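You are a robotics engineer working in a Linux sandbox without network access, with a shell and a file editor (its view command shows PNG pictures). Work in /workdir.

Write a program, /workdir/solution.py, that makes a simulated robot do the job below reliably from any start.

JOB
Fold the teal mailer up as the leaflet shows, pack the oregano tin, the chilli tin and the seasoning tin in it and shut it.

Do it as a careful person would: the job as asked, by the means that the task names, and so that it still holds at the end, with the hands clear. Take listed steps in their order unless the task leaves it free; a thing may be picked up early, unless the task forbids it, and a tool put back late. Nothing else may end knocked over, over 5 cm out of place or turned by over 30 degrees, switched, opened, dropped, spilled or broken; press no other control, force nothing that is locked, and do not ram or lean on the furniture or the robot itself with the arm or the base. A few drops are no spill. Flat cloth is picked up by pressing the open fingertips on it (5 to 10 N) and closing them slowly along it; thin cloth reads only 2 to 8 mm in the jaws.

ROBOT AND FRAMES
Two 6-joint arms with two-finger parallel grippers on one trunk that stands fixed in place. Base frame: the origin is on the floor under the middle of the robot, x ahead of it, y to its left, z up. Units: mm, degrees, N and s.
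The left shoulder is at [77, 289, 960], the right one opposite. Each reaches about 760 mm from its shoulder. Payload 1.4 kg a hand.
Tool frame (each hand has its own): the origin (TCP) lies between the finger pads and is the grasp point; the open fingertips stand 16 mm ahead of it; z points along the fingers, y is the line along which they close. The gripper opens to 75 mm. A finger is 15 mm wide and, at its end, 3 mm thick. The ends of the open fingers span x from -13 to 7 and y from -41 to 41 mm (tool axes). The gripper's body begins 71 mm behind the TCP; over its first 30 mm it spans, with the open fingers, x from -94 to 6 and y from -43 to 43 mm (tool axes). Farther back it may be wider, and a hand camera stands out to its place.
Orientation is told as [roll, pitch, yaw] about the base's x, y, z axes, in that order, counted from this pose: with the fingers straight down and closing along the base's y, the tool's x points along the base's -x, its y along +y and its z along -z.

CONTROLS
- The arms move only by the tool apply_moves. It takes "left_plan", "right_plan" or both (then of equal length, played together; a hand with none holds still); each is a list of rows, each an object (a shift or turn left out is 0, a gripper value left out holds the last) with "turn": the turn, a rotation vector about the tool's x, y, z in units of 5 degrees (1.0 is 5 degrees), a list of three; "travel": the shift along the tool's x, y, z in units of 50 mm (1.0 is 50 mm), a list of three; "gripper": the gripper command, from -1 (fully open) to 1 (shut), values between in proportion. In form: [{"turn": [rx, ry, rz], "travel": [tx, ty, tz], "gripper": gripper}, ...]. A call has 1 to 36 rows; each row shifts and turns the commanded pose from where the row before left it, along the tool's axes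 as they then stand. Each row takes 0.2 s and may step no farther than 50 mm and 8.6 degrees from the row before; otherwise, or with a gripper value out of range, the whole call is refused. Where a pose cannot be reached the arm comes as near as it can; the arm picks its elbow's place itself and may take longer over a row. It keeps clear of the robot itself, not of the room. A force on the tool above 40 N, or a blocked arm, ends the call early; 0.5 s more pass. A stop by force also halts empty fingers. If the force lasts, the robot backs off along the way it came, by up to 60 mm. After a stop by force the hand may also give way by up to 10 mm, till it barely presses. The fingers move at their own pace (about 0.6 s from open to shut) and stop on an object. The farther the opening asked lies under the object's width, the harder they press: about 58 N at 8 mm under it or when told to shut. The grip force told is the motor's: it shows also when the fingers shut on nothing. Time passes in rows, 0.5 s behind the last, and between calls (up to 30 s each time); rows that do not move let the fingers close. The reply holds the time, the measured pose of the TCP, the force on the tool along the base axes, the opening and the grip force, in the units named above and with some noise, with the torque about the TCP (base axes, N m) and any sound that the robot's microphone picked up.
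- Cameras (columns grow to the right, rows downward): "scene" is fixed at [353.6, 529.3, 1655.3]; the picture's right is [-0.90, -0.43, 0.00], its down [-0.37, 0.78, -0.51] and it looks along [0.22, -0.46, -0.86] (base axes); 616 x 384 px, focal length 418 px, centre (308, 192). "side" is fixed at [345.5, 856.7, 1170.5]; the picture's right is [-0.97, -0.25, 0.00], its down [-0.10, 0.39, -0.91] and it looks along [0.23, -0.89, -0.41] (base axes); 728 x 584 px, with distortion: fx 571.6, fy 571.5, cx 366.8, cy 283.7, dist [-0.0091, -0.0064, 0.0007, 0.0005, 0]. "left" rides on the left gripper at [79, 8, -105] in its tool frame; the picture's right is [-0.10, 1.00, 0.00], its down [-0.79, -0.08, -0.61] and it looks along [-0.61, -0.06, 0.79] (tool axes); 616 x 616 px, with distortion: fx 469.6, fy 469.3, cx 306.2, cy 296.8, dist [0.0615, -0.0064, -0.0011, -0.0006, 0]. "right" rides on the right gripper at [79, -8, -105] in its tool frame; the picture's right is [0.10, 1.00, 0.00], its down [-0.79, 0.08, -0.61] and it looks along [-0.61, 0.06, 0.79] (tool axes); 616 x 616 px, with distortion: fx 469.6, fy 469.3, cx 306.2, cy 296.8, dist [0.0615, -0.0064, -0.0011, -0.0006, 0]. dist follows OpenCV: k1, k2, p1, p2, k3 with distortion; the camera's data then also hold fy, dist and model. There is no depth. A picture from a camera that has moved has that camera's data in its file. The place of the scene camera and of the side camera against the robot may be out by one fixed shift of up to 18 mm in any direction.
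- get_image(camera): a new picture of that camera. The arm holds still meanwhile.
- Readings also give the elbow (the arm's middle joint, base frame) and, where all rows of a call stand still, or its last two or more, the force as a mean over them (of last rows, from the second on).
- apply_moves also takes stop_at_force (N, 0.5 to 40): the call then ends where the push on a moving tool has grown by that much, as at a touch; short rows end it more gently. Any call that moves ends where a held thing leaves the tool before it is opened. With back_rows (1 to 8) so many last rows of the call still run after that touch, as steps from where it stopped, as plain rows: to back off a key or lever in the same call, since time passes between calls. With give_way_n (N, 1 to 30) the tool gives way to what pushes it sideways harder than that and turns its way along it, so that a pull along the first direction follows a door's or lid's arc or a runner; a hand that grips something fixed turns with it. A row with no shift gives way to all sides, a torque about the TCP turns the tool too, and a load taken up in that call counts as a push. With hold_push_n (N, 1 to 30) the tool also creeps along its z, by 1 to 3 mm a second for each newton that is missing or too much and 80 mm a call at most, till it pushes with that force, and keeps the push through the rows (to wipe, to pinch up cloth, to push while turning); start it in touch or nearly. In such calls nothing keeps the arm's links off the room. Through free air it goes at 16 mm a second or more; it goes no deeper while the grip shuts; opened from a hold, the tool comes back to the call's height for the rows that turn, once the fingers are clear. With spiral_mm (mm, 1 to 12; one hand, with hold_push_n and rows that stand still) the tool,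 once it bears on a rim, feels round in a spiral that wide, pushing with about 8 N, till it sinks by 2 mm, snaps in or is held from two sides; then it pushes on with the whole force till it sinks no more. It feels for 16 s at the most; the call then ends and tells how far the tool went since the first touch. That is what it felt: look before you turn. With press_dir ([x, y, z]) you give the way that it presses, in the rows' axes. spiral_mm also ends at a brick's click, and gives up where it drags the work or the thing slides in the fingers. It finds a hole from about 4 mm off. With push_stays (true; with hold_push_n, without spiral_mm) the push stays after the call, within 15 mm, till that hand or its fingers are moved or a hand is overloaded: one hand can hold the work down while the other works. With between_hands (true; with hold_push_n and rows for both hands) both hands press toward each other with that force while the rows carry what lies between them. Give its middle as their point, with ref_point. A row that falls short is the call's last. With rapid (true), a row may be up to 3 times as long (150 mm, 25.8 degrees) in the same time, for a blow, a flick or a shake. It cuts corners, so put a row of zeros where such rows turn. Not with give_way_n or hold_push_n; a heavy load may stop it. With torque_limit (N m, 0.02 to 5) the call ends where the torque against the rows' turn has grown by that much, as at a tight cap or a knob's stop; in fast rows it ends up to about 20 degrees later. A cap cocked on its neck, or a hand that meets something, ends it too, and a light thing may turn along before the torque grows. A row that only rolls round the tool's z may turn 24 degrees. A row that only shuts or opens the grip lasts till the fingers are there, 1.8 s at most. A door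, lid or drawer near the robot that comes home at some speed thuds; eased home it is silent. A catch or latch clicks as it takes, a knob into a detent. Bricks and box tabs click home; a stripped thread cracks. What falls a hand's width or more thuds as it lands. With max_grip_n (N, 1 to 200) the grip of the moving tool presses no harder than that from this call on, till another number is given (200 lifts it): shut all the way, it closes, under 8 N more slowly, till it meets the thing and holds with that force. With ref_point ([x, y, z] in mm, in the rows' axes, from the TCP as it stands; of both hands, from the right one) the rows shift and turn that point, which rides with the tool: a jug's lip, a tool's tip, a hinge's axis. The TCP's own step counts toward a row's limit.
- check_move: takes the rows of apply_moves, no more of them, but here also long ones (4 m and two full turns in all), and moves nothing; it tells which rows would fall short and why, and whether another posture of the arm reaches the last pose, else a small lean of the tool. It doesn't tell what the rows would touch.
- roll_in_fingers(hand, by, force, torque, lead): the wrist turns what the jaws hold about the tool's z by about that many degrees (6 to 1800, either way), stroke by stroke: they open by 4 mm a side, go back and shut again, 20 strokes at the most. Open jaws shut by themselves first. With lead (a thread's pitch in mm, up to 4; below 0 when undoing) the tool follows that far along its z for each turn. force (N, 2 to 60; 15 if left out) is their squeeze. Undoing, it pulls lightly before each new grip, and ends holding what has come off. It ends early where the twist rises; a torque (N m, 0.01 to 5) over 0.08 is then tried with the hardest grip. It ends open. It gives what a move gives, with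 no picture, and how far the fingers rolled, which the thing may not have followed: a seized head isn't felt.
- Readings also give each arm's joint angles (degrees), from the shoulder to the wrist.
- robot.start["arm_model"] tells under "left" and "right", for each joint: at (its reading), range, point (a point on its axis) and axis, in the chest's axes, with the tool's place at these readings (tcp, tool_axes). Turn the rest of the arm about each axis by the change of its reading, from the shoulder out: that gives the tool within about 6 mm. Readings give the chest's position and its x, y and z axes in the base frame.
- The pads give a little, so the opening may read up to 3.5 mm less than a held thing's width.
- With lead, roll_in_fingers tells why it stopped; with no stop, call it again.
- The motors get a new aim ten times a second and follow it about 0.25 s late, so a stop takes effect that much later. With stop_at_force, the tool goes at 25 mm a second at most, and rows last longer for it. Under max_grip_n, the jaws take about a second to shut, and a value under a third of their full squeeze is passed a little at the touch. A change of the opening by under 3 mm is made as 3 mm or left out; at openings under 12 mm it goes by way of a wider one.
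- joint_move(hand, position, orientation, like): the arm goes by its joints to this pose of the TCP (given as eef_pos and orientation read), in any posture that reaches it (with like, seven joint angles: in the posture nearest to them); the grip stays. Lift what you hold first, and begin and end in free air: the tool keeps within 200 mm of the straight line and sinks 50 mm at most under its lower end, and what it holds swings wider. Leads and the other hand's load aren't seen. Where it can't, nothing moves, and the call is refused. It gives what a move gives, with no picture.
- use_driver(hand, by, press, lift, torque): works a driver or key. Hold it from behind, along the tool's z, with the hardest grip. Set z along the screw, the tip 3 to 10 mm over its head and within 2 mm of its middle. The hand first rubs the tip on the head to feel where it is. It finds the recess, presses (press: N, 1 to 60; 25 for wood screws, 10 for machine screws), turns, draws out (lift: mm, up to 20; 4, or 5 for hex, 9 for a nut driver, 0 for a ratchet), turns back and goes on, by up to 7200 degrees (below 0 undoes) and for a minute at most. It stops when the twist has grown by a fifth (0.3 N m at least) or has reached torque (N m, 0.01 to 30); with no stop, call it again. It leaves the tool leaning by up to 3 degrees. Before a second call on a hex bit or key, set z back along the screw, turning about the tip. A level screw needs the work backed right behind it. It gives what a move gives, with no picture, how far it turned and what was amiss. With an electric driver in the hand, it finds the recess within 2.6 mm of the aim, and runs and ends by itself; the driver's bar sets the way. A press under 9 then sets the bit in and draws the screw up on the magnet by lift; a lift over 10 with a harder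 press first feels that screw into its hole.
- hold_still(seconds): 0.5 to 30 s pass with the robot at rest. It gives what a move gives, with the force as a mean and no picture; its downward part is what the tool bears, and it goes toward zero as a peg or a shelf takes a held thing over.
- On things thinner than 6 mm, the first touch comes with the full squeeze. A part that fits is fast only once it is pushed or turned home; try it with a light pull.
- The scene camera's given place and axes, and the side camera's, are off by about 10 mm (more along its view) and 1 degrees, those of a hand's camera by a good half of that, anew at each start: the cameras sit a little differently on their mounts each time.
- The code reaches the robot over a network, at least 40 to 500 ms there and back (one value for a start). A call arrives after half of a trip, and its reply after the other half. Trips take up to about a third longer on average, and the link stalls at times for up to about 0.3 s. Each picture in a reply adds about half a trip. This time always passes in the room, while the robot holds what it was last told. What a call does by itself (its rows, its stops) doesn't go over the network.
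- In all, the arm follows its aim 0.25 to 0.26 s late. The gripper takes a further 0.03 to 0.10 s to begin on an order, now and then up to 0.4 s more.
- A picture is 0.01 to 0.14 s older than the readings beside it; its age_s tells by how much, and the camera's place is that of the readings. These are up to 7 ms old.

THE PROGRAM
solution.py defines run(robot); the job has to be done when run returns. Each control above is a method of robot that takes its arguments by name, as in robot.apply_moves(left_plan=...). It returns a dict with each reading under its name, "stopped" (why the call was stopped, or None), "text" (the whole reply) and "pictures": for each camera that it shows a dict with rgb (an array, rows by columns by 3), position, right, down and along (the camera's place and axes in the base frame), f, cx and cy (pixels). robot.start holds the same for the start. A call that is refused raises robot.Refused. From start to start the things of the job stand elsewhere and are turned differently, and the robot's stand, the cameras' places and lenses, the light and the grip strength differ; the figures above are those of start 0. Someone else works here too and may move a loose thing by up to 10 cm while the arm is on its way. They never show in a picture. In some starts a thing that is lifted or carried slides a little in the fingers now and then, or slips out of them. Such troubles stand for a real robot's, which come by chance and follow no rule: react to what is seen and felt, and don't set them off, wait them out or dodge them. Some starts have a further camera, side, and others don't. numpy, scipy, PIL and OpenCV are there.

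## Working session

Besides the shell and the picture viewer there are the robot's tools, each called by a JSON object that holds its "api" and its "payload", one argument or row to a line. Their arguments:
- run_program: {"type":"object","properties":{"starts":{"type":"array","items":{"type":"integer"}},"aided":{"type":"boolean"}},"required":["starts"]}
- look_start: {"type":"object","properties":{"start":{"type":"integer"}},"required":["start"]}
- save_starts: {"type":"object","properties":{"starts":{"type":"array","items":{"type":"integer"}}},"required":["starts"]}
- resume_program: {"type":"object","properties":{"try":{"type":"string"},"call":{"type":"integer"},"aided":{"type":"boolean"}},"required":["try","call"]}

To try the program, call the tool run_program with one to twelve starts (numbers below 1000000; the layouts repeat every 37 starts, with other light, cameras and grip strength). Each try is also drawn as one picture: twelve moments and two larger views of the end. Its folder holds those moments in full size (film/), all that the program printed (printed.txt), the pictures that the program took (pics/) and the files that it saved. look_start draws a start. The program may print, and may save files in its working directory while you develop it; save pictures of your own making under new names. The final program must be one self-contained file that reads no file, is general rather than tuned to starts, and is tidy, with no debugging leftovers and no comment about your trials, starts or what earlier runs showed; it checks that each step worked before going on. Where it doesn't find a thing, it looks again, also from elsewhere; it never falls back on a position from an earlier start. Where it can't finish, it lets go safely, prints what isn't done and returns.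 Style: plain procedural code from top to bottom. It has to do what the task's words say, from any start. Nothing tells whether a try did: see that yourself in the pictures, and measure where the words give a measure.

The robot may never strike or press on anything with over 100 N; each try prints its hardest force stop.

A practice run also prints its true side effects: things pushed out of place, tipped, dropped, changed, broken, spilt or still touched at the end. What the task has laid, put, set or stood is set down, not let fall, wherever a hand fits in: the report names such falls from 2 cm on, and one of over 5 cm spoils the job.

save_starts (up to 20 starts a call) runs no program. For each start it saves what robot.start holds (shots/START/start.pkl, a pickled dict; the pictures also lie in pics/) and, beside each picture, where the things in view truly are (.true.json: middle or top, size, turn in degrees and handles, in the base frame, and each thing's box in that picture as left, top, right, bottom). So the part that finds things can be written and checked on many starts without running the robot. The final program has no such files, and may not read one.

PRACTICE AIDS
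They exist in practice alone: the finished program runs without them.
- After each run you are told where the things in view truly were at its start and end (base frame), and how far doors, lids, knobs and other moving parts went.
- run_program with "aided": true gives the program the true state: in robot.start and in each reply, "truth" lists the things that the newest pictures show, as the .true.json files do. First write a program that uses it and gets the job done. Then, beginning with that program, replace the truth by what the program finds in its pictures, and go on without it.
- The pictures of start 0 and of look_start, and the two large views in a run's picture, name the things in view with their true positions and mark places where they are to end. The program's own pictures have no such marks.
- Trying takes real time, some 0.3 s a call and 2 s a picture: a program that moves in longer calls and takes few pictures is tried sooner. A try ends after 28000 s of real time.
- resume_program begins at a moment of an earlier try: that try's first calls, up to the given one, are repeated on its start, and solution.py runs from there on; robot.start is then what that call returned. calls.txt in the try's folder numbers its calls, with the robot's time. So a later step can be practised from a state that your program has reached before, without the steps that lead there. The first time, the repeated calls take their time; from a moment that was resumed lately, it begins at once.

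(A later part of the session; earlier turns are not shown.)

{"api": "run_program", "payload": {
  "starts": [0,1,2,3,5,6,7,8,9,49],
  "aided": true
}}

```text
start 0: the program ran to its end; ended at 1418 s after 624 calls; force stops 0; side effects: gift flap is still touched; picture: runs/063_start0/film.png
truly, at the start (base frame, mm): teal mailer middle [430.0, 158.0, 741.0], turned -112.0 degrees; oregano tin middle [667.0, -155.0, 753.0], turned 114.0 degrees; teal mailer inside top [433.0, 157.0, 743.0], turned -112.0 degrees; chilli tin middle [592.0, -178.0, 753.0], turned 97.0 degrees; seasoning tin middle [518.0, -201.0, 753.0], turned 111.0 degrees; teal mailer right front ear middle [302.0, 78.0, 741.0], turned to -0.0 degrees (shut 90.0, open 0.0); teal mailer front wall middle [346.0, 191.0, 741.0], turned to 0.0 degrees (shut 90.0, open 0.0); teal mailer right outer wall middle [382.0, 37.0, 741.0], turned to -0.0 degrees (shut 90.0, open 0.0); teal mailer right wall top middle [369.0, 5.0, 741.0], turned to 0.0 degrees (shut 90.0, open 0.0); teal mailer right inner wall middle [356.0, -27.0, 741.0], turned to 0.0 degrees (shut 90.0, open 0.0); teal mailer right back ear middle [468.0, 13.0, 741.0], turned to 0.0 degrees (shut 90.0, open 0.0); teal mailer back wall middle [514.0, 125.0, 741.0], turned to -0.0 degrees (shut 90.0, open 0.0); teal mailer left front ear middle [391.0, 304.0, 741.0], turned to -0.0 degrees (shut 90.0, open 0.0); teal mailer left outer wall middle [477.0, 279.0, 741.0], turned to -0.0 degrees (shut 90.0, open 0.0); teal mailer left wall top middle [490.0, 311.0, 741.0], turned to 0.0 degrees (shut 90.0, open 0.0); teal mailer right lid wing middle [556.0, -11.0, 741.0], turned to 0.0 degrees (shut 90.0, open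 0.0)
truly, at the end (base frame, mm): teal mailer middle [426.0, 66.0, 741.0], turned -67.0 degrees; oregano tin middle [417.0, 106.0, 752.0], turned -116.0 degrees; teal mailer inside top [430.0, 67.0, 743.0], turned -67.0 degrees; chilli tin middle [414.0, 56.0, 752.0], turned -158.0 degrees; seasoning tin middle [455.0, 26.0, 752.0], turned -146.0 degrees; teal mailer tuck flap middle [366.0, 40.0, 838.0], turned to 69.0 degrees (shut 90.0, open 0.0); teal mailer lid middle [432.0, 68.0, 831.0], turned to 61.8 degrees (shut 90.0, open 0.0); teal mailer front wall middle [372.0, 43.0, 773.0], turned to 89.7 degrees (shut 90.0, open 0.0); teal mailer right lid wing middle [456.0, -17.0, 810.0], turned to 88.4 degrees (shut 90.0, open 0.0); teal mailer right wall top middle [463.0, -22.0, 805.0], turned to 88.0 degrees (shut 90.0, open 0.0); teal mailer left lid wing middle [388.0, 144.0, 810.0], turned to 90.2 degrees (shut 90.0, open 0.0); teal mailer right front ear middle [433.0, -35.0, 772.0], turned to 89.5 degrees (shut 90.0, open 0.0); teal mailer right inner wall middle [462.0, -19.0, 774.0], turned to 91.4 degrees (shut 90.0, open 0.0); teal mailer left wall top middle [389.0, 153.0, 805.0], turned to 86.5 degrees (shut 90.0, open 0.0); teal mailer right outer wall middle [465.0, -25.0, 773.0], turned to 89.6 degrees (shut 90.0, open 0.0); teal mailer left front ear middle [359.0, 140.0, 772.0], turned to 89.5 degrees (shut 90.0, open 0.0)
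truly, parts that move: teal mailer right front ear turns from 90 (shut) to 0 (open) degrees: -0 at the start, -31.2 to 157.7 on the way, 89.5 at the end; teal mailer front wall turns from 90 (shut) to 0 (open) degrees: 0 at the start, 0 to 147.7 on the way, 89.7 at the end; teal mailer right outer wall turns from 90 (shut) to 0 (open) degrees: -0 at the start, -0 to 90.5 on the way, 89.6 at the end; teal mailer right wall top turns from 90 (shut) to 0 (open) degrees: 0 at the start, 0 to 98.7 on the way, 88 at the end; teal mailer right inner wall turns from 90 (shut) to 0 (open) degrees: 0 at the start, 0 to 111.2 on the way, 91.4 at the end; teal mailer right back ear turns from 90 (shut) to 0 (open) degrees: 0 at the start, -31.5 to 145.5 on the way, 89.5 at the end; teal mailer back wall turns from 90 (shut) to 0 (open) degrees: -0 at the start, -0 to 147.8 on the way, 91.2 at the end; teal mailer left front ear turns from 90 (shut) to 0 (open) degrees: -0 at the start, -31.2 to 154.2 on the way, 89.5 at the end
FAILED shut Refused('1.005630639917855 is not a number from -1 to 1') | M[426  66 741] y-67 t0 back~91 beL~90 beR~90 feL=90 feR=90 front=90 inL~93 inR=91 lid=62 outL~90 outR=90 topL=86 topR=88 tuck=69 wL=90 wR=88

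start 1: the program ran to its end; ended at 390 s after 145 calls; force stops 0; side effects: gift flap is still touched; picture: runs/063_start1/film.png
truly, at the start (base frame, mm): teal mailer middle [365.0, 45.0, 741.0], turned -31.0 degrees; oregano tin middle [398.0, -200.0, 753.0], turned 156.0 degrees; teal mailer inside top [367.0, 48.0, 743.0], turned -31.0 degrees; chilli tin middle [358.0, -267.0, 753.0], turned 139.0 degrees; seasoning tin middle [318.0, -334.0, 753.0], turned 153.0 degrees; narrow packing tray middle [358.0, -267.0, 745.0], turned 149.0 degrees; teal mailer left front ear middle [215.0, 31.0, 741.0], turned to -0.0 degrees (shut 90.0, open 0.0); teal mailer left outer wall middle [253.0, 112.0, 741.0], turned to -0.0 degrees (shut 90.0, open 0.0); teal mailer left wall top middle [224.0, 130.0, 741.0], turned to -0.0 degrees (shut 90.0, open 0.0); teal mailer front wall middle [318.0, -32.0, 741.0], turned to 0.0 degrees (shut 90.0, open 0.0); teal mailer left inner wall middle [194.0, 148.0, 741.0], turned to -0.0 degrees (shut 90.0, open 0.0); teal mailer left back ear middle [307.0, 184.0, 741.0], turned to 0.0 degrees (shut 90.0, open 0.0); teal mailer back wall middle [412.0, 123.0, 741.0], turned to -0.0 degrees (shut 90.0, open 0.0); teal mailer right front ear middle [422.0, -94.0, 741.0], turned to -0.0 degrees (shut 90.0, open 0.0); teal mailer right outer wall middle [476.0, -22.0, 741.0], turned to -0.0 degrees (shut 90.0, open 0.0); teal mailer left lid wing middle [363.0, 256.0, 741.0], turned to 0.0 degrees (shut 90.0, open 0.0)
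truly, at the end (base frame, mm): teal mailer middle [411.0, 136.0, 779.0], turned -11.0 degrees; oregano tin middle [398.0, -200.0, 753.0], turned 156.0 degrees; teal mailer inside top [412.0, 140.0, 778.0], turned -11.0 degrees; chilli tin middle [358.0, -267.0, 753.0], turned 139.0 degrees; seasoning tin middle [318.0, -334.0, 753.0], turned 153.0 degrees; teal mailer tuck flap middle [451.0, 351.0, 871.0], turned to -1.1 degrees (shut 90.0, open 0.0); teal mailer lid middle [437.0, 277.0, 831.0], turned to -24.3 degrees (shut 90.0, open 0.0); teal mailer left lid wing middle [329.0, 298.0, 831.0], turned to 0.0 degrees (shut 90.0, open 0.0); teal mailer front wall middle [396.0, 55.0, 816.0], turned to 0.1 degrees (shut 90.0, open 0.0); teal mailer left front ear middle [277.0, 79.0, 815.0], turned to 0.0 degrees (shut 90.0, open 0.0); teal mailer right lid wing middle [546.0, 257.0, 832.0], turned to 0.0 degrees (shut 90.0, open 0.0); teal mailer back wall middle [425.0, 208.0, 780.0], turned to 76.6 degrees (shut 90.0, open 0.0); teal mailer left back ear middle [311.0, 239.0, 770.0], turned to -31.0 degrees (shut 90.0, open 0.0); teal mailer right front ear middle [515.0, 34.0, 816.0], turned to 0.0 degrees (shut 90.0, open 0.0); narrow packing tray middle [358.0, -267.0, 745.0], turned 149.0 degrees; teal mailer left outer wall middle [283.0, 160.0, 778.0], turned to 0.0 degrees (shut 90.0, open 0.0)
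truly, parts that move: teal mailer left front ear turns from 90 (shut) to 0 (open) degrees: -0 at the start, -0 to -0 on the way, 0 at the end; teal mailer left outer wall turns from 90 (shut) to 0 (open) degrees: -0 at the start, -0 to -0 on the way, 0 at the end; teal mailer left wall top turns from 90 (shut) to 0 (open) degrees: -0 at the start, -0 to -0 on the way, -0 at the end; teal mailer front wall turns from 90 (shut) to 0 (open) degrees: 0 at the start, 0 to 0.1 on the way, 0.1 at the end; teal mailer left inner wall turns from 90 (shut) to 0 (open) degrees: -0 at the start, -0 to -0 on the way, -0 at the end; teal mailer left back ear turns from 90 (shut) to 0 (open) degrees: 0 at the start, -68.4 to 0 on the way, -31 at the end; teal mailer back wall turns from 90 (shut) to 0 (open) degrees: -0 at the start, -0 to 158 on the way, 76.6 at the end; teal mailer right front ear turns from 90 (shut) to 0 (open) degrees: -0 at the start, -0 to -0 on the way, 0 at the end
FAILED front GiveUp('the front wall does not come off the table') | M[411 136 779] y-11 t24 back=77 beL=-31 beR~-68 lid=-24

start 2: the program ran to its end; ended at 1520 s after 625 calls; force stops 0; side effects: none; picture: runs/063_start2/film.png
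truly, at the start (base frame, mm): teal mailer middle [377.0, 174.0, 741.0], turned -46.0 degrees; oregano tin middle [476.0, -320.0, 753.0], turned -40.0 degrees; teal mailer inside top [380.0, 177.0, 743.0], turned -46.0 degrees; chilli tin middle [533.0, -267.0, 753.0], turned -57.0 degrees; seasoning tin middle [590.0, -213.0, 753.0], turned -43.0 degrees; teal mailer front wall middle [313.0, 111.0, 741.0], turned to 0.0 degrees (shut 90.0, open 0.0); teal mailer left front ear middle [229.0, 199.0, 741.0], turned to -0.0 degrees (shut 90.0, open 0.0); narrow packing tray middle [533.0, -267.0, 745.0], turned -47.0 degrees; teal mailer right front ear middle [398.0, 25.0, 741.0], turned to -0.0 degrees (shut 90.0, open 0.0); teal mailer left outer wall middle [286.0, 267.0, 741.0], turned to -0.0 degrees (shut 90.0, open 0.0); teal mailer right outer wall middle [468.0, 81.0, 741.0], turned to -0.0 degrees (shut 90.0, open 0.0); teal mailer left wall top middle [262.0, 292.0, 741.0], turned to 0.0 degrees (shut 90.0, open 0.0); teal mailer right wall top middle [492.0, 56.0, 741.0], turned to 0.0 degrees (shut 90.0, open 0.0); teal mailer back wall middle [442.0, 238.0, 741.0], turned to -0.0 degrees (shut 90.0, open 0.0); teal mailer left inner wall middle [238.0, 317.0, 741.0], turned to 0.0 degrees (shut 90.0, open 0.0); teal mailer right inner wall middle [516.0, 32.0, 741.0], turned to 0.0 degrees (shut 90.0, open 0.0)
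truly, at the end (base frame, mm): teal mailer middle [552.0, 137.0, 741.0], turned -59.0 degrees; oregano tin middle [529.0, 177.0, 752.0], turned 83.0 degrees; teal mailer inside top [555.0, 139.0, 743.0], turned -59.0 degrees; chilli tin middle [531.0, 126.0, 752.0], turned 60.0 degrees; seasoning tin middle [586.0, 102.0, 752.0], turned 67.0 degrees; teal mailer tuck flap middle [515.0, 115.0, 891.0], turned to 54.4 degrees (shut 90.0, open 0.0); teal mailer right lid wing middle [600.0, 64.0, 834.0], turned to 88.4 degrees (shut 90.0, open 0.0); teal mailer right wall top middle [601.0, 56.0, 805.0], turned to 86.6 degrees (shut 90.0, open 0.0); teal mailer right front ear middle [573.0, 39.0, 772.0], turned to 89.5 degrees (shut 90.0, open 0.0); teal mailer lid middle [570.0, 148.0, 849.0], turned to 38.4 degrees (shut 90.0, open 0.0); teal mailer right outer wall middle [603.0, 53.0, 773.0], turned to 89.6 degrees (shut 90.0, open 0.0); teal mailer right inner wall middle [599.0, 59.0, 774.0], turned to 92.7 degrees (shut 90.0, open 0.0); teal mailer front wall middle [501.0, 106.0, 773.0], turned to 89.6 degrees (shut 90.0, open 0.0); teal mailer right back ear middle [629.0, 73.0, 771.0], turned to 89.5 degrees (shut 90.0, open 0.0); letter p block middle [482.0, 683.0, 753.0], turned -98.0 degrees; narrow packing tray middle [533.0, -267.0, 745.0], turned -47.0 degrees
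truly, parts that move: teal mailer front wall turns from 90 (shut) to 0 (open) degrees: 0 at the start, 0 to 146.1 on the way, 89.6 at the end; teal mailer left front ear turns from 90 (shut) to 0 (open) degrees: -0 at the start, -27.1 to 150.9 on the way, 89.5 at the end; teal mailer right front ear turns from 90 (shut) to 0 (open) degrees: -0 at the start, -27.1 to 164.2 on the way, 89.5 at the end; teal mailer left outer wall turns from 90 (shut) to 0 (open) degrees: -0 at the start, -0 to 90.4 on the way, 89.6 at the end; teal mailer right outer wall turns from 90 (shut) to 0 (open) degrees: -0 at the start, -0 to 90.6 on the way, 89.6 at the end; teal mailer left wall top turns from 90 (shut) to 0 (open) degrees: 0 at the start, 0 to 99.8 on the way, 86 at the end; teal mailer right wall top turns from 90 (shut) to 0 (open) degrees: 0 at the start, -0.1 to 98.6 on the way, 86.6 at the end; teal mailer back wall turns from 90 (shut) to 0 (open) degrees: -0 at the start, -0 to 147.6 on the way, 91.2 at the end
FAILED shut GiveUp('the mailer does not look as it should') | M[552 137 741] y-59 t0 back~91 beL~90 beR=90 feL~90 feR=90 front=90 inL~93 inR=93 lid=38 outL~90 outR=90 topL~86 topR=87 tuck=54 wL~89 wR=88

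start 3: the program ran to its end; ended at 1597 s after 646 calls; force stops 0; side effects: gift flap is still touched; picture: runs/063_start3/film.png
truly, at the start (base frame, mm): teal mailer middle [309.0, 145.0, 741.0], turned -46.0 degrees; oregano tin middle [435.0, -172.0, 753.0], turned -57.0 degrees; teal mailer inside top [312.0, 148.0, 743.0], turned -46.0 degrees; chilli tin middle [506.0, -138.0, 753.0], turned -74.0 degrees; seasoning tin middle [576.0, -105.0, 753.0], turned -60.0 degrees; teal mailer front wall middle [244.0, 83.0, 741.0], turned to 0.0 degrees (shut 90.0, open 0.0); teal mailer right outer wall middle [400.0, 52.0, 741.0], turned to -0.0 degrees (shut 90.0, open 0.0); teal mailer right front ear middle [329.0, -4.0, 741.0], turned to -0.0 degrees (shut 90.0, open 0.0); teal mailer back wall middle [375.0, 208.0, 741.0], turned to -0.0 degrees (shut 90.0, open 0.0); teal mailer right wall top middle [424.0, 27.0, 741.0], turned to 0.0 degrees (shut 90.0, open 0.0); teal mailer right back ear middle [458.0, 120.0, 741.0], turned to 0.0 degrees (shut 90.0, open 0.0); teal mailer left outer wall middle [219.0, 239.0, 741.0], turned to -0.0 degrees (shut 90.0, open 0.0); teal mailer left front ear middle [161.0, 171.0, 741.0], turned to -0.0 degrees (shut 90.0, open 0.0); teal mailer right inner wall middle [448.0, 2.0, 741.0], turned to 0.0 degrees (shut 90.0, open 0.0); teal mailer left back ear middle [289.0, 295.0, 741.0], turned to 0.0 degrees (shut 90.0, open 0.0); teal mailer left wall top middle [195.0, 264.0, 741.0], turned to -0.0 degrees (shut 90.0, open 0.0)
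truly, at the end (base frame, mm): teal mailer middle [583.0, 164.0, 741.0], turned -58.0 degrees; oregano tin middle [546.0, 205.0, 752.0], turned 46.0 degrees; teal mailer inside top [586.0, 166.0, 743.0], turned -58.0 degrees; chilli tin middle [565.0, 150.0, 752.0], turned 32.0 degrees; seasoning tin middle [619.0, 125.0, 752.0], turned 46.0 degrees; teal mailer tuck flap middle [522.0, 126.0, 806.0], turned to 64.3 degrees (shut 90.0, open 0.0); teal mailer front wall middle [532.0, 133.0, 773.0], turned to 89.7 degrees (shut 90.0, open 0.0); teal mailer lid middle [584.0, 165.0, 816.0], turned to 76.9 degrees (shut 90.0, open 0.0); teal mailer right lid wing middle [625.0, 88.0, 794.0], turned to 89.0 degrees (shut 90.0, open 0.0); teal mailer left lid wing middle [533.0, 236.0, 794.0], turned to 88.8 degrees (shut 90.0, open 0.0); teal mailer right front ear middle [605.0, 66.0, 772.0], turned to 89.5 degrees (shut 90.0, open 0.0); teal mailer left front ear middle [505.0, 227.0, 772.0], turned to 89.5 degrees (shut 90.0, open 0.0); teal mailer right wall top middle [633.0, 83.0, 805.0], turned to 88.4 degrees (shut 90.0, open 0.0); teal mailer left wall top middle [533.0, 245.0, 805.0], turned to 82.8 degrees (shut 90.0, open 0.0); teal mailer right inner wall middle [631.0, 86.0, 774.0], turned to 91.0 degrees (shut 90.0, open 0.0); teal mailer left inner wall middle [535.0, 242.0, 774.0], turned to 96.5 degrees (shut 90.0, open 0.0)
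truly, parts that move: teal mailer front wall turns from 90 (shut) to 0 (open) degrees: 0 at the start, 0 to 145.7 on the way, 89.7 at the end; teal mailer right outer wall turns from 90 (shut) to 0 (open) degrees: -0 at the start, -0 to 90.5 on the way, 89.6 at the end; teal mailer right front ear turns from 90 (shut) to 0 (open) degrees: -0 at the start, -26 to 158 on the way, 89.5 at the end; teal mailer back wall turns from 90 (shut) to 0 (open) degrees: -0 at the start, -0 to 147 on the way, 91 at the end; teal mailer right wall top turns from 90 (shut) to 0 (open) degrees: 0 at the start, 0 to 98.3 on the way, 88.4 at the end; teal mailer right back ear turns from 90 (shut) to 0 (open) degrees: 0 at the start, -28 to 142.4 on the way, 89.5 at the end; teal mailer left outer wall turns from 90 (shut) to 0 (open) degrees: -0 at the start, -0 to 90.4 on the way, 89.6 at the end; teal mailer left front ear turns from 90 (shut) to 0 (open) degrees: -0 at the start, -26 to 159.1 on the way, 89.5 at the end
FAILED shut Refused('1.0278561998436448 is not a number from -1 to 1') | M[583 164 741] y-58 t0 back~91 beL~90 beR~90 feL=90 feR=90 front=90 inL=96 inR=91 lid=77 outL~90 outR~90 topL=83 topR=88 tuck=64 wL=89 wR=89

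start 5: the program ran to its end; ended at 1459 s after 598 calls; force stops 0; side effects: gift flap is still touched; picture: runs/063_start5/film.png
truly, at the start (base frame, mm): teal mailer middle [403.0, 215.0, 741.0], turned -89.0 degrees; oregano tin middle [541.0, -93.0, 753.0], turned -133.0 degrees; teal mailer inside top [407.0, 215.0, 743.0], turned -89.0 degrees; chilli tin middle [591.0, -152.0, 753.0], turned -150.0 degrees; seasoning tin middle [641.0, -212.0, 753.0], turned -136.0 degrees; teal mailer front wall middle [313.0, 213.0, 741.0], turned to 0.0 degrees (shut 90.0, open 0.0); teal mailer right front ear middle [317.0, 91.0, 741.0], turned to -0.0 degrees (shut 90.0, open 0.0); teal mailer right outer wall middle [406.0, 85.0, 741.0], turned to -0.0 degrees (shut 90.0, open 0.0); teal mailer right wall top middle [407.0, 50.0, 741.0], turned to 0.0 degrees (shut 90.0, open 0.0); teal mailer back wall middle [494.0, 217.0, 741.0], turned to -0.0 degrees (shut 90.0, open 0.0); teal mailer right back ear middle [495.0, 96.0, 741.0], turned to 0.0 degrees (shut 90.0, open 0.0); teal mailer right inner wall middle [408.0, 16.0, 741.0], turned to 0.0 degrees (shut 90.0, open 0.0); teal mailer left front ear middle [311.0, 334.0, 741.0], turned to -0.0 degrees (shut 90.0, open 0.0); teal mailer left outer wall middle [400.0, 345.0, 741.0], turned to -0.0 degrees (shut 90.0, open 0.0); teal mailer left back ear middle [489.0, 338.0, 741.0], turned to 0.0 degrees (shut 90.0, open 0.0); teal mailer left wall top middle [399.0, 380.0, 741.0], turned to 0.0 degrees (shut 90.0, open 0.0)
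truly, at the end (base frame, mm): teal mailer middle [447.0, 60.0, 741.0], turned -66.0 degrees; oregano tin middle [442.0, 88.0, 752.0], turned -4.0 degrees; teal mailer inside top [450.0, 61.0, 743.0], turned -66.0 degrees; chilli tin middle [438.0, 34.0, 752.0], turned -27.0 degrees; seasoning tin middle [481.0, 8.0, 752.0], turned -8.0 degrees; teal mailer tuck flap middle [385.0, 32.0, 835.0], turned to 64.8 degrees (shut 90.0, open 0.0); teal mailer lid middle [452.0, 62.0, 829.0], turned to 63.7 degrees (shut 90.0, open 0.0); teal mailer front wall middle [393.0, 35.0, 773.0], turned to 89.7 degrees (shut 90.0, open 0.0); teal mailer right lid wing middle [478.0, -22.0, 808.0], turned to 88.5 degrees (shut 90.0, open 0.0); teal mailer right wall top middle [486.0, -27.0, 805.0], turned to 85.5 degrees (shut 90.0, open 0.0); teal mailer right front ear middle [456.0, -41.0, 772.0], turned to 89.5 degrees (shut 90.0, open 0.0); teal mailer left lid wing middle [406.0, 137.0, 808.0], turned to 88.5 degrees (shut 90.0, open 0.0); teal mailer right inner wall middle [484.0, -24.0, 774.0], turned to 93.8 degrees (shut 90.0, open 0.0); teal mailer left wall top middle [408.0, 146.0, 805.0], turned to 87.7 degrees (shut 90.0, open 0.0); teal mailer right outer wall middle [487.0, -30.0, 773.0], turned to 89.6 degrees (shut 90.0, open 0.0); teal mailer left front ear middle [378.0, 133.0, 772.0], turned to 89.5 degrees (shut 90.0, open 0.0)
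truly, parts that move: teal mailer front wall turns from 90 (shut) to 0 (open) degrees: 0 at the start, 0 to 146.8 on the way, 89.7 at the end; teal mailer right front ear turns from 90 (shut) to 0 (open) degrees: -0 at the start, -27.9 to 158.8 on the way, 89.5 at the end; teal mailer right outer wall turns from 90 (shut) to 0 (open) degrees: -0 at the start, -0 to 90.5 on the way, 89.6 at the end; teal mailer right wall top turns from 90 (shut) to 0 (open) degrees: 0 at the start, -0.3 to 98.3 on the way, 85.5 at the end; teal mailer back wall turns from 90 (shut) to 0 (open) degrees: -0 at the start, -0 to 147 on the way, 91.2 at the end; teal mailer right back ear turns from 90 (shut) to 0 (open) degrees: 0 at the start, -27.9 to 141.9 on the way, 89.5 at the end; teal mailer right inner wall turns from 90 (shut) to 0 (open) degrees: 0 at the start, -0.1 to 109.1 on the way, 93.8 at the end; teal mailer left front ear turns from 90 (shut) to 0 (open) degrees: -0 at the start, -27.9 to 156.8 on the way, 89.5 at the end
FAILED shut Refused('1.0163042891869518 is not a number from -1 to 1') | M[447  59 741] y-66 t0 back~91 beL~90 beR~90 feL=90 feR=90 front=90 inL~92 inR=94 lid=64 outL~90 outR=90 topL=88 topR=86 tuck=65 wL=88 wR=88

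start 6: the program ran to its end; ended at 1710 s after 686 calls; force stops 0; side effects: gift flap is still touched; picture: runs/063_start6/film.png
truly, at the start (base frame, mm): teal mailer middle [449.0, 67.0, 741.0], turned -105.0 degrees; oregano tin middle [701.0, -291.0, 753.0], turned 63.0 degrees; teal mailer inside top [452.0, 66.0, 743.0], turned -105.0 degrees; chilli tin middle [637.0, -247.0, 753.0], turned 46.0 degrees; seasoning tin middle [572.0, -203.0, 753.0], turned 60.0 degrees; teal mailer front wall middle [361.0, 90.0, 741.0], turned to -0.0 degrees (shut 90.0, open 0.0); teal mailer right front ear middle [332.0, -28.0, 741.0], turned to -0.0 degrees (shut 90.0, open 0.0); teal mailer right inner wall middle [398.0, -126.0, 741.0], turned to 0.0 degrees (shut 90.0, open 0.0); teal mailer right wall top middle [407.0, -93.0, 741.0], turned to 0.0 degrees (shut 90.0, open 0.0); teal mailer right outer wall middle [416.0, -59.0, 741.0], turned to -0.0 degrees (shut 90.0, open 0.0); teal mailer left front ear middle [393.0, 207.0, 741.0], turned to -0.0 degrees (shut 90.0, open 0.0); teal mailer right back ear middle [504.0, -73.0, 741.0], turned to 0.0 degrees (shut 90.0, open 0.0); teal mailer left outer wall middle [482.0, 193.0, 741.0], turned to -0.0 degrees (shut 90.0, open 0.0); teal mailer back wall middle [536.0, 44.0, 741.0], turned to -0.0 degrees (shut 90.0, open 0.0); teal mailer left wall top middle [490.0, 226.0, 741.0], turned to 0.0 degrees (shut 90.0, open 0.0); teal mailer right lid wing middle [595.0, -86.0, 741.0], turned to 0.0 degrees (shut 90.0, open 0.0)
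truly, at the end (base frame, mm): teal mailer middle [582.0, 231.0, 741.0], turned -55.0 degrees; oregano tin middle [548.0, 272.0, 752.0], turned -168.0 degrees; teal mailer inside top [585.0, 233.0, 743.0], turned -55.0 degrees; chilli tin middle [559.0, 216.0, 752.0], turned 173.0 degrees; seasoning tin middle [612.0, 197.0, 752.0], turned 178.0 degrees; teal mailer tuck flap middle [523.0, 191.0, 816.0], turned to 64.9 degrees (shut 90.0, open 0.0); teal mailer front wall middle [533.0, 197.0, 773.0], turned to 89.7 degrees (shut 90.0, open 0.0); teal mailer lid middle [584.0, 232.0, 821.0], turned to 72.2 degrees (shut 90.0, open 0.0); teal mailer right lid wing middle [627.0, 156.0, 799.0], turned to 88.7 degrees (shut 90.0, open 0.0); teal mailer left lid wing middle [528.0, 300.0, 799.0], turned to 88.7 degrees (shut 90.0, open 0.0); teal mailer right wall top middle [636.0, 153.0, 805.0], turned to 83.7 degrees (shut 90.0, open 0.0); teal mailer right front ear middle [608.0, 134.0, 772.0], turned to 89.5 degrees (shut 90.0, open 0.0); teal mailer left front ear middle [501.0, 291.0, 772.0], turned to 89.5 degrees (shut 90.0, open 0.0); teal mailer left wall top middle [528.0, 309.0, 805.0], turned to 85.7 degrees (shut 90.0, open 0.0); teal mailer right inner wall middle [633.0, 156.0, 774.0], turned to 95.6 degrees (shut 90.0, open 0.0); teal mailer left inner wall middle [530.0, 306.0, 774.0], turned to 93.7 degrees (shut 90.0, open 0.0)
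truly, parts that move: teal mailer front wall turns from 90 (shut) to 0 (open) degrees: -0 at the start, -0 to 146.3 on the way, 89.7 at the end; teal mailer right front ear turns from 90 (shut) to 0 (open) degrees: -0 at the start, -27.7 to 155.8 on the way, 89.5 at the end; teal mailer right inner wall turns from 90 (shut) to 0 (open) degrees: 0 at the start, 0 to 111.4 on the way, 95.6 at the end; teal mailer right wall top turns from 90 (shut) to 0 (open) degrees: 0 at the start, 0 to 98.6 on the way, 83.7 at the end; teal mailer right outer wall turns from 90 (shut) to 0 (open) degrees: -0 at the start, -0 to 90.5 on the way, 89.6 at the end; teal mailer left front ear turns from 90 (shut) to 0 (open) degrees: -0 at the start, -27.7 to 156.8 on the way, 89.5 at the end; teal mailer right back ear turns from 90 (shut) to 0 (open) degrees: 0 at the start, -27.9 to 138.8 on the way, 89.5 at the end; teal mailer left outer wall turns from 90 (shut) to 0 (open) degrees: -0 at the start, -0 to 90.4 on the way, 89.6 at the end
FAILED shut Refused('1.0229317059358387 is not a number from -1 to 1') | M[582 231 741] y-55 t0 back~91 beL~90 beR~90 feL=90 feR=90 front=90 inL=94 inR=96 lid=72 outL~90 outR~90 topL=86 topR=84 tuck=65 wL=89 wR=89

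start 7: the program ran to its end; ended at 1312 s after 586 calls; force stops 0; side effects: none; picture: runs/063_start7/film.png
truly, at the start (base frame, mm): teal mailer middle [470.0, 219.0, 741.0], turned -95.0 degrees; oregano tin middle [489.0, -176.0, 753.0], turned 88.0 degrees; teal mailer inside top [474.0, 218.0, 743.0], turned -95.0 degrees; chilli tin middle [412.0, -164.0, 753.0], turned 71.0 degrees; seasoning tin middle [335.0, -151.0, 753.0], turned 85.0 degrees; teal mailer right front ear middle [370.0, 106.0, 741.0], turned to -0.0 degrees (shut 90.0, open 0.0); teal mailer front wall middle [380.0, 227.0, 741.0], turned to 0.0 degrees (shut 90.0, open 0.0); narrow packing tray middle [412.0, -164.0, 745.0], turned 81.0 degrees; teal mailer right outer wall middle [458.0, 89.0, 741.0], turned to -0.0 degrees (shut 90.0, open 0.0); teal mailer right wall top middle [455.0, 54.0, 741.0], turned to 0.0 degrees (shut 90.0, open 0.0); teal mailer right inner wall middle [452.0, 20.0, 741.0], turned to 0.0 degrees (shut 90.0, open 0.0); teal mailer left front ear middle [392.0, 347.0, 741.0], turned to -0.0 degrees (shut 90.0, open 0.0); teal mailer right back ear middle [548.0, 90.0, 741.0], turned to 0.0 degrees (shut 90.0, open 0.0); teal mailer back wall middle [560.0, 210.0, 741.0], turned to -0.0 degrees (shut 90.0, open 0.0); teal mailer left outer wall middle [481.0, 348.0, 741.0], turned to -0.0 degrees (shut 90.0, open 0.0); teal mailer left wall top middle [484.0, 383.0, 741.0], turned to 0.0 degrees (shut 90.0, open 0.0)
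truly, at the end (base frame, mm): teal mailer middle [382.0, 68.0, 741.0], turned -74.0 degrees; oregano tin middle [374.0, 111.0, 752.0], turned 177.0 degrees; teal mailer inside top [386.0, 69.0, 743.0], turned -74.0 degrees; chilli tin middle [361.0, 62.0, 752.0], turned 154.0 degrees; seasoning tin middle [405.0, 28.0, 752.0], turned 162.0 degrees; teal mailer tuck flap middle [493.0, 100.0, 938.0], turned to -0.8 degrees (shut 90.0, open 0.0); teal mailer right lid wing middle [495.0, -14.0, 859.0], turned to -0.9 degrees (shut 90.0, open 0.0); teal mailer left lid wing middle [433.0, 198.0, 859.0], turned to 1.3 degrees (shut 90.0, open 0.0); teal mailer right inner wall middle [411.0, -33.0, 803.0], turned to 65.0 degrees (shut 90.0, open 0.0); teal mailer right wall top middle [420.0, -63.0, 794.0], turned to 53.2 degrees (shut 90.0, open 0.0); teal mailer lid middle [464.0, 92.0, 858.0], turned to -15.4 degrees (shut 90.0, open 0.0); teal mailer right front ear middle [374.0, -31.0, 774.0], turned to 93.4 degrees (shut 90.0, open 0.0); teal mailer right outer wall middle [415.0, -45.0, 766.0], turned to 51.4 degrees (shut 90.0, open 0.0); teal mailer left wall top middle [356.0, 160.0, 806.0], turned to 69.7 degrees (shut 90.0, open 0.0); teal mailer right back ear middle [443.0, -14.0, 774.0], turned to 87.7 degrees (shut 90.0, open 0.0); teal mailer left inner wall middle [358.0, 155.0, 776.0], turned to 106.9 degrees (shut 90.0, open 0.0)
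truly, parts that move: teal mailer right front ear turns from 90 (shut) to 0 (open) degrees: -0 at the start, -22.4 to 155.1 on the way, 93.4 at the end; teal mailer front wall turns from 90 (shut) to 0 (open) degrees: 0 at the start, 0 to 144.4 on the way, 84.7 at the end; teal mailer right outer wall turns from 90 (shut) to 0 (open) degrees: -0 at the start, -0 to 90.5 on the way, 51.4 at the end; teal mailer right wall top turns from 90 (shut) to 0 (open) degrees: 0 at the start, 0 to 99.2 on the way, 53.2 at the end; teal mailer right inner wall turns from 90 (shut) to 0 (open) degrees: 0 at the start, 0 to 118.6 on the way, 65 at the end; teal mailer left front ear turns from 90 (shut) to 0 (open) degrees: -0 at the start, -22.4 to 157.8 on the way, 89.6 at the end; teal mailer right back ear turns from 90 (shut) to 0 (open) degrees: 0 at the start, -40.8 to 145.3 on the way, 87.7 at the end; teal mailer back wall turns from 90 (shut) to 0 (open) degrees: -0 at the start, -0 to 150.2 on the way, 84.8 at the end
FAILED gripL GiveUp('the mailer does not look as it should') | M[382  68 741] y-74 t0 back~85 beL~90 beR=88 feL~90 feR=93 front~85 inL=107 inR=65 lid=-15 outL~90 outR=51 topL=70 topR=53

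start 8: the program ran to its end; ended at 1519 s after 646 calls; force stops 0; side effects: gift flap is still touched; picture: runs/063_start8/film.png
truly, at the start (base frame, mm): teal mailer middle [437.0, 240.0, 741.0], turned -65.0 degrees; oregano tin middle [660.0, -55.0, 753.0], turned 168.0 degrees; teal mailer inside top [441.0, 242.0, 743.0], turned -65.0 degrees; chilli tin middle [635.0, -129.0, 753.0], turned 151.0 degrees; seasoning tin middle [610.0, -203.0, 753.0], turned 165.0 degrees; teal mailer front wall middle [355.0, 202.0, 741.0], turned to 0.0 degrees (shut 90.0, open 0.0); teal mailer right front ear middle [408.0, 93.0, 741.0], turned to -0.0 degrees (shut 90.0, open 0.0); teal mailer left front ear middle [305.0, 312.0, 741.0], turned to -0.0 degrees (shut 90.0, open 0.0); teal mailer right outer wall middle [492.0, 122.0, 741.0], turned to -0.0 degrees (shut 90.0, open 0.0); teal mailer right wall top middle [507.0, 91.0, 741.0], turned to 0.0 degrees (shut 90.0, open 0.0); teal mailer right inner wall middle [521.0, 60.0, 741.0], turned to 0.0 degrees (shut 90.0, open 0.0); teal mailer left outer wall middle [382.0, 358.0, 741.0], turned to -0.0 degrees (shut 90.0, open 0.0); teal mailer back wall middle [519.0, 278.0, 741.0], turned to -0.0 degrees (shut 90.0, open 0.0); teal mailer left wall top middle [367.0, 389.0, 741.0], turned to 0.0 degrees (shut 90.0, open 0.0); teal mailer right back ear middle [569.0, 168.0, 741.0], turned to 0.0 degrees (shut 90.0, open 0.0); teal mailer left inner wall middle [353.0, 421.0, 741.0], turned to 0.0 degrees (shut 90.0, open 0.0)
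truly, at the end (base frame, mm): teal mailer middle [432.0, 39.0, 741.0], turned -69.0 degrees; oregano tin middle [422.0, 77.0, 752.0], turned -109.0 degrees; teal mailer inside top [435.0, 41.0, 743.0], turned -69.0 degrees; chilli tin middle [423.0, 27.0, 752.0], turned -59.0 degrees; seasoning tin middle [459.0, -10.0, 752.0], turned -104.0 degrees; teal mailer tuck flap middle [370.0, 15.0, 835.0], turned to 68.0 degrees (shut 90.0, open 0.0); teal mailer lid middle [437.0, 42.0, 829.0], turned to 63.2 degrees (shut 90.0, open 0.0); teal mailer front wall middle [376.0, 18.0, 773.0], turned to 89.7 degrees (shut 90.0, open 0.0); teal mailer right lid wing middle [459.0, -44.0, 809.0], turned to 88.5 degrees (shut 90.0, open 0.0); teal mailer right wall top middle [466.0, -49.0, 805.0], turned to 84.5 degrees (shut 90.0, open 0.0); teal mailer left lid wing middle [395.0, 118.0, 809.0], turned to 90.7 degrees (shut 90.0, open 0.0); teal mailer right front ear middle [436.0, -61.0, 772.0], turned to 89.5 degrees (shut 90.0, open 0.0); teal mailer right inner wall middle [465.0, -46.0, 774.0], turned to 94.8 degrees (shut 90.0, open 0.0); teal mailer left wall top middle [397.0, 128.0, 805.0], turned to 88.4 degrees (shut 90.0, open 0.0); teal mailer right outer wall middle [468.0, -52.0, 773.0], turned to 89.6 degrees (shut 90.0, open 0.0); teal mailer left front ear middle [366.0, 116.0, 772.0], turned to 89.5 degrees (shut 90.0, open 0.0)
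truly, parts that move: teal mailer front wall turns from 90 (shut) to 0 (open) degrees: 0 at the start, 0 to 147.3 on the way, 89.7 at the end; teal mailer right front ear turns from 90 (shut) to 0 (open) degrees: -0 at the start, -29.3 to 155 on the way, 89.5 at the end; teal mailer left front ear turns from 90 (shut) to 0 (open) degrees: -0 at the start, -29.3 to 157 on the way, 89.5 at the end; teal mailer right outer wall turns from 90 (shut) to 0 (open) degrees: -0 at the start, -0 to 90.5 on the way, 89.6 at the end; teal mailer right wall top turns from 90 (shut) to 0 (open) degrees: 0 at the start, -0.4 to 98.9 on the way, 84.5 at the end; teal mailer right inner wall turns from 90 (shut) to 0 (open) degrees: 0 at the start, -0.3 to 106.8 on the way, 94.8 at the end; teal mailer left outer wall turns from 90 (shut) to 0 (open) degrees: -0 at the start, -0 to 90.4 on the way, 89.6 at the end; teal mailer back wall turns from 90 (shut) to 0 (open) degrees: -0 at the start, -0 to 145.9 on the way, 91.2 at the end
FAILED shut Refused('1.1050452318819879 is not a number from -1 to 1') | M[432  39 741] y-69 t0 back~91 beL~90 beR~90 feL=90 feR=90 front=90 inL~91 inR=95 lid=63 outL~90 outR=90 topL=88 topR=84 tuck=68 wL=91 wR=88

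start 9: the program ran to its end; ended at 1677 s after 693 calls; force stops 0; side effects: gift flap is still touched; picture: runs/063_start9/film.png
truly, at the start (base frame, mm): teal mailer middle [419.0, 217.0, 741.0], turned -64.0 degrees; oregano tin middle [599.0, -138.0, 753.0], turned 89.0 degrees; teal mailer inside top [423.0, 219.0, 743.0], turned -64.0 degrees; chilli tin middle [522.0, -126.0, 753.0], turned 72.0 degrees; seasoning tin middle [445.0, -115.0, 753.0], turned 86.0 degrees; teal mailer front wall middle [338.0, 177.0, 741.0], turned to 0.0 degrees (shut 90.0, open 0.0); teal mailer right front ear middle [393.0, 69.0, 741.0], turned to -0.0 degrees (shut 90.0, open 0.0); teal mailer left front ear middle [286.0, 286.0, 741.0], turned to -0.0 degrees (shut 90.0, open 0.0); teal mailer right outer wall middle [477.0, 100.0, 741.0], turned to -0.0 degrees (shut 90.0, open 0.0); teal mailer left outer wall middle [362.0, 334.0, 741.0], turned to -0.0 degrees (shut 90.0, open 0.0); teal mailer back wall middle [501.0, 257.0, 741.0], turned to -0.0 degrees (shut 90.0, open 0.0); teal mailer right wall top middle [492.0, 69.0, 741.0], turned to 0.0 degrees (shut 90.0, open 0.0); teal mailer left wall top middle [347.0, 365.0, 741.0], turned to 0.0 degrees (shut 90.0, open 0.0); teal mailer right back ear middle [553.0, 148.0, 741.0], turned to 0.0 degrees (shut 90.0, open 0.0); teal mailer left back ear middle [446.0, 365.0, 741.0], turned to 0.0 degrees (shut 90.0, open 0.0); teal mailer right inner wall middle [507.0, 38.0, 741.0], turned to 0.0 degrees (shut 90.0, open 0.0)
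truly, at the end (base frame, mm): teal mailer middle [549.0, 191.0, 741.0], turned -51.0 degrees; oregano tin middle [518.0, 226.0, 752.0], turned -147.0 degrees; teal mailer inside top [552.0, 193.0, 743.0], turned -51.0 degrees; chilli tin middle [535.0, 177.0, 752.0], turned -162.0 degrees; seasoning tin middle [591.0, 155.0, 752.0], turned -150.0 degrees; teal mailer tuck flap middle [495.0, 147.0, 816.0], turned to 67.1 degrees (shut 90.0, open 0.0); teal mailer front wall middle [503.0, 154.0, 773.0], turned to 89.7 degrees (shut 90.0, open 0.0); teal mailer lid middle [551.0, 192.0, 821.0], turned to 72.1 degrees (shut 90.0, open 0.0); teal mailer right lid wing middle [600.0, 120.0, 799.0], turned to 89.6 degrees (shut 90.0, open 0.0); teal mailer right wall top middle [609.0, 117.0, 805.0], turned to 84.5 degrees (shut 90.0, open 0.0); teal mailer right front ear middle [583.0, 96.0, 772.0], turned to 89.5 degrees (shut 90.0, open 0.0); teal mailer left lid wing middle [492.0, 255.0, 799.0], turned to 92.8 degrees (shut 90.0, open 0.0); teal mailer left wall top middle [489.0, 265.0, 805.0], turned to 87.9 degrees (shut 90.0, open 0.0); teal mailer left front ear middle [464.0, 244.0, 772.0], turned to 89.5 degrees (shut 90.0, open 0.0); teal mailer right inner wall middle [607.0, 120.0, 774.0], turned to 94.8 degrees (shut 90.0, open 0.0); teal mailer right outer wall middle [611.0, 114.0, 773.0], turned to 89.6 degrees (shut 90.0, open 0.0)
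truly, parts that move: teal mailer front wall turns from 90 (shut) to 0 (open) degrees: 0 at the start, 0 to 154.9 on the way, 89.7 at the end; teal mailer right front ear turns from 90 (shut) to 0 (open) degrees: -0 at the start, -58 to 152.4 on the way, 89.5 at the end; teal mailer left front ear turns from 90 (shut) to 0 (open) degrees: -0 at the start, -58 to 159.2 on the way, 89.5 at the end; teal mailer right outer wall turns from 90 (shut) to 0 (open) degrees: -0 at the start, -0 to 90.5 on the way, 89.6 at the end; teal mailer left outer wall turns from 90 (shut) to 0 (open) degrees: -0 at the start, -0 to 90.5 on the way, 89.6 at the end; teal mailer back wall turns from 90 (shut) to 0 (open) degrees: -0 at the start, -0 to 146.2 on the way, 91 at the end; teal mailer right wall top turns from 90 (shut) to 0 (open) degrees: 0 at the start, -0.5 to 95.6 on the way, 84.5 at the end; teal mailer left wall top turns from 90 (shut) to 0 (open) degrees: 0 at the start, 0 to 99.1 on the way, 87.9 at the end
FAILED shut Refused('1.0429555885411856 is not a number from -1 to 1') | M[549 191 741] y-51 t0 back~91 beL~90 beR~90 feL=90 feR=90 front=90 inL~91 inR=95 lid=72 outL~90 outR=90 topL=88 topR=84 tuck=67 wL=93 wR=90

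start 49: the program ran to its end; ended at 1406 s after 592 calls; force stops 0; side effects: none; picture: runs/063_start49/film.png
truly, at the start (base frame, mm): teal mailer middle [379.0, 58.0, 741.0], turned -66.0 degrees; oregano tin middle [316.0, -319.0, 753.0], turned -66.0 degrees; teal mailer inside top [383.0, 60.0, 743.0], turned -66.0 degrees; chilli tin middle [390.0, -296.0, 753.0], turned -83.0 degrees; seasoning tin middle [465.0, -273.0, 753.0], turned -69.0 degrees; teal mailer front wall middle [297.0, 21.0, 741.0], turned to 0.0 degrees (shut 90.0, open 0.0); narrow packing tray middle [390.0, -296.0, 745.0], turned -73.0 degrees; teal mailer left front ear middle [248.0, 132.0, 741.0], turned to -0.0 degrees (shut 90.0, open 0.0); teal mailer right front ear middle [348.0, -89.0, 741.0], turned to -0.0 degrees (shut 90.0, open 0.0); teal mailer left outer wall middle [326.0, 177.0, 741.0], turned to -0.0 degrees (shut 90.0, open 0.0); teal mailer right outer wall middle [433.0, -60.0, 741.0], turned to -0.0 degrees (shut 90.0, open 0.0); teal mailer left wall top middle [312.0, 209.0, 741.0], turned to 0.0 degrees (shut 90.0, open 0.0); teal mailer back wall middle [462.0, 96.0, 741.0], turned to -0.0 degrees (shut 90.0, open 0.0); teal mailer right wall top middle [447.0, -92.0, 741.0], turned to 0.0 degrees (shut 90.0, open 0.0); teal mailer right inner wall middle [461.0, -123.0, 741.0], turned to 0.0 degrees (shut 90.0, open 0.0); teal mailer left inner wall middle [297.0, 240.0, 741.0], turned to 0.0 degrees (shut 90.0, open 0.0)
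truly, at the end (base frame, mm): teal mailer middle [401.0, 141.0, 741.0], turned -77.0 degrees; oregano tin middle [395.0, 180.0, 752.0], turned 96.0 degrees; teal mailer inside top [405.0, 142.0, 743.0], turned -77.0 degrees; chilli tin middle [388.0, 128.0, 752.0], turned 25.0 degrees; seasoning tin middle [428.0, 88.0, 752.0], turned 32.0 degrees; teal mailer tuck flap middle [493.0, 163.0, 943.0], turned to -0.5 degrees (shut 90.0, open 0.0); teal mailer lid middle [473.0, 158.0, 860.0], turned to -13.4 degrees (shut 90.0, open 0.0); teal mailer right lid wing middle [498.0, 51.0, 861.0], turned to 1.0 degrees (shut 90.0, open 0.0); teal mailer left lid wing middle [447.0, 266.0, 861.0], turned to 0.7 degrees (shut 90.0, open 0.0); teal mailer right wall top middle [438.0, -10.0, 772.0], turned to 64.2 degrees (shut 90.0, open 0.0); teal mailer right inner wall middle [430.0, 20.0, 780.0], turned to 80.9 degrees (shut 90.0, open 0.0); teal mailer left wall top middle [379.0, 234.0, 805.0], turned to 85.2 degrees (shut 90.0, open 0.0); teal mailer front wall middle [344.0, 127.0, 773.0], turned to 89.0 degrees (shut 90.0, open 0.0); teal mailer right outer wall middle [431.0, 18.0, 755.0], turned to 24.9 degrees (shut 90.0, open 0.0); teal mailer back wall middle [459.0, 155.0, 773.0], turned to 89.5 degrees (shut 90.0, open 0.0); teal mailer right back ear middle [455.0, 62.0, 772.0], turned to 102.5 degrees (shut 90.0, open 0.0)
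truly, parts that move: teal mailer front wall turns from 90 (shut) to 0 (open) degrees: 0 at the start, 0 to 144.3 on the way, 89 at the end; teal mailer left front ear turns from 90 (shut) to 0 (open) degrees: -0 at the start, -22.2 to 156.2 on the way, 89.5 at the end; teal mailer right front ear turns from 90 (shut) to 0 (open) degrees: -0 at the start, -22.2 to 152.9 on the way, 102.3 at the end; teal mailer left outer wall turns from 90 (shut) to 0 (open) degrees: -0 at the start, -0 to 90.4 on the way, 89.6 at the end; teal mailer right outer wall turns from 90 (shut) to 0 (open) degrees: -0 at the start, -0 to 90.5 on the way, 24.9 at the end; teal mailer left wall top turns from 90 (shut) to 0 (open) degrees: 0 at the start, 0 to 99.1 on the way, 85.2 at the end; teal mailer back wall turns from 90 (shut) to 0 (open) degrees: -0 at the start, -0 to 146.9 on the way, 89.5 at the end; teal mailer right wall top turns from 90 (shut) to 0 (open) degrees: 0 at the start, 0 to 98.6 on the way, 64.2 at the end
FAILED gripL GiveUp('the mailer does not look as it should') | M[401 141 741] y-77 t0 back=90 beL~90 beR=102 feL~90 feR~102 front=89 inL~94 inR=81 lid=-13 outL~90 outR=25 topL=85 topR=64
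```

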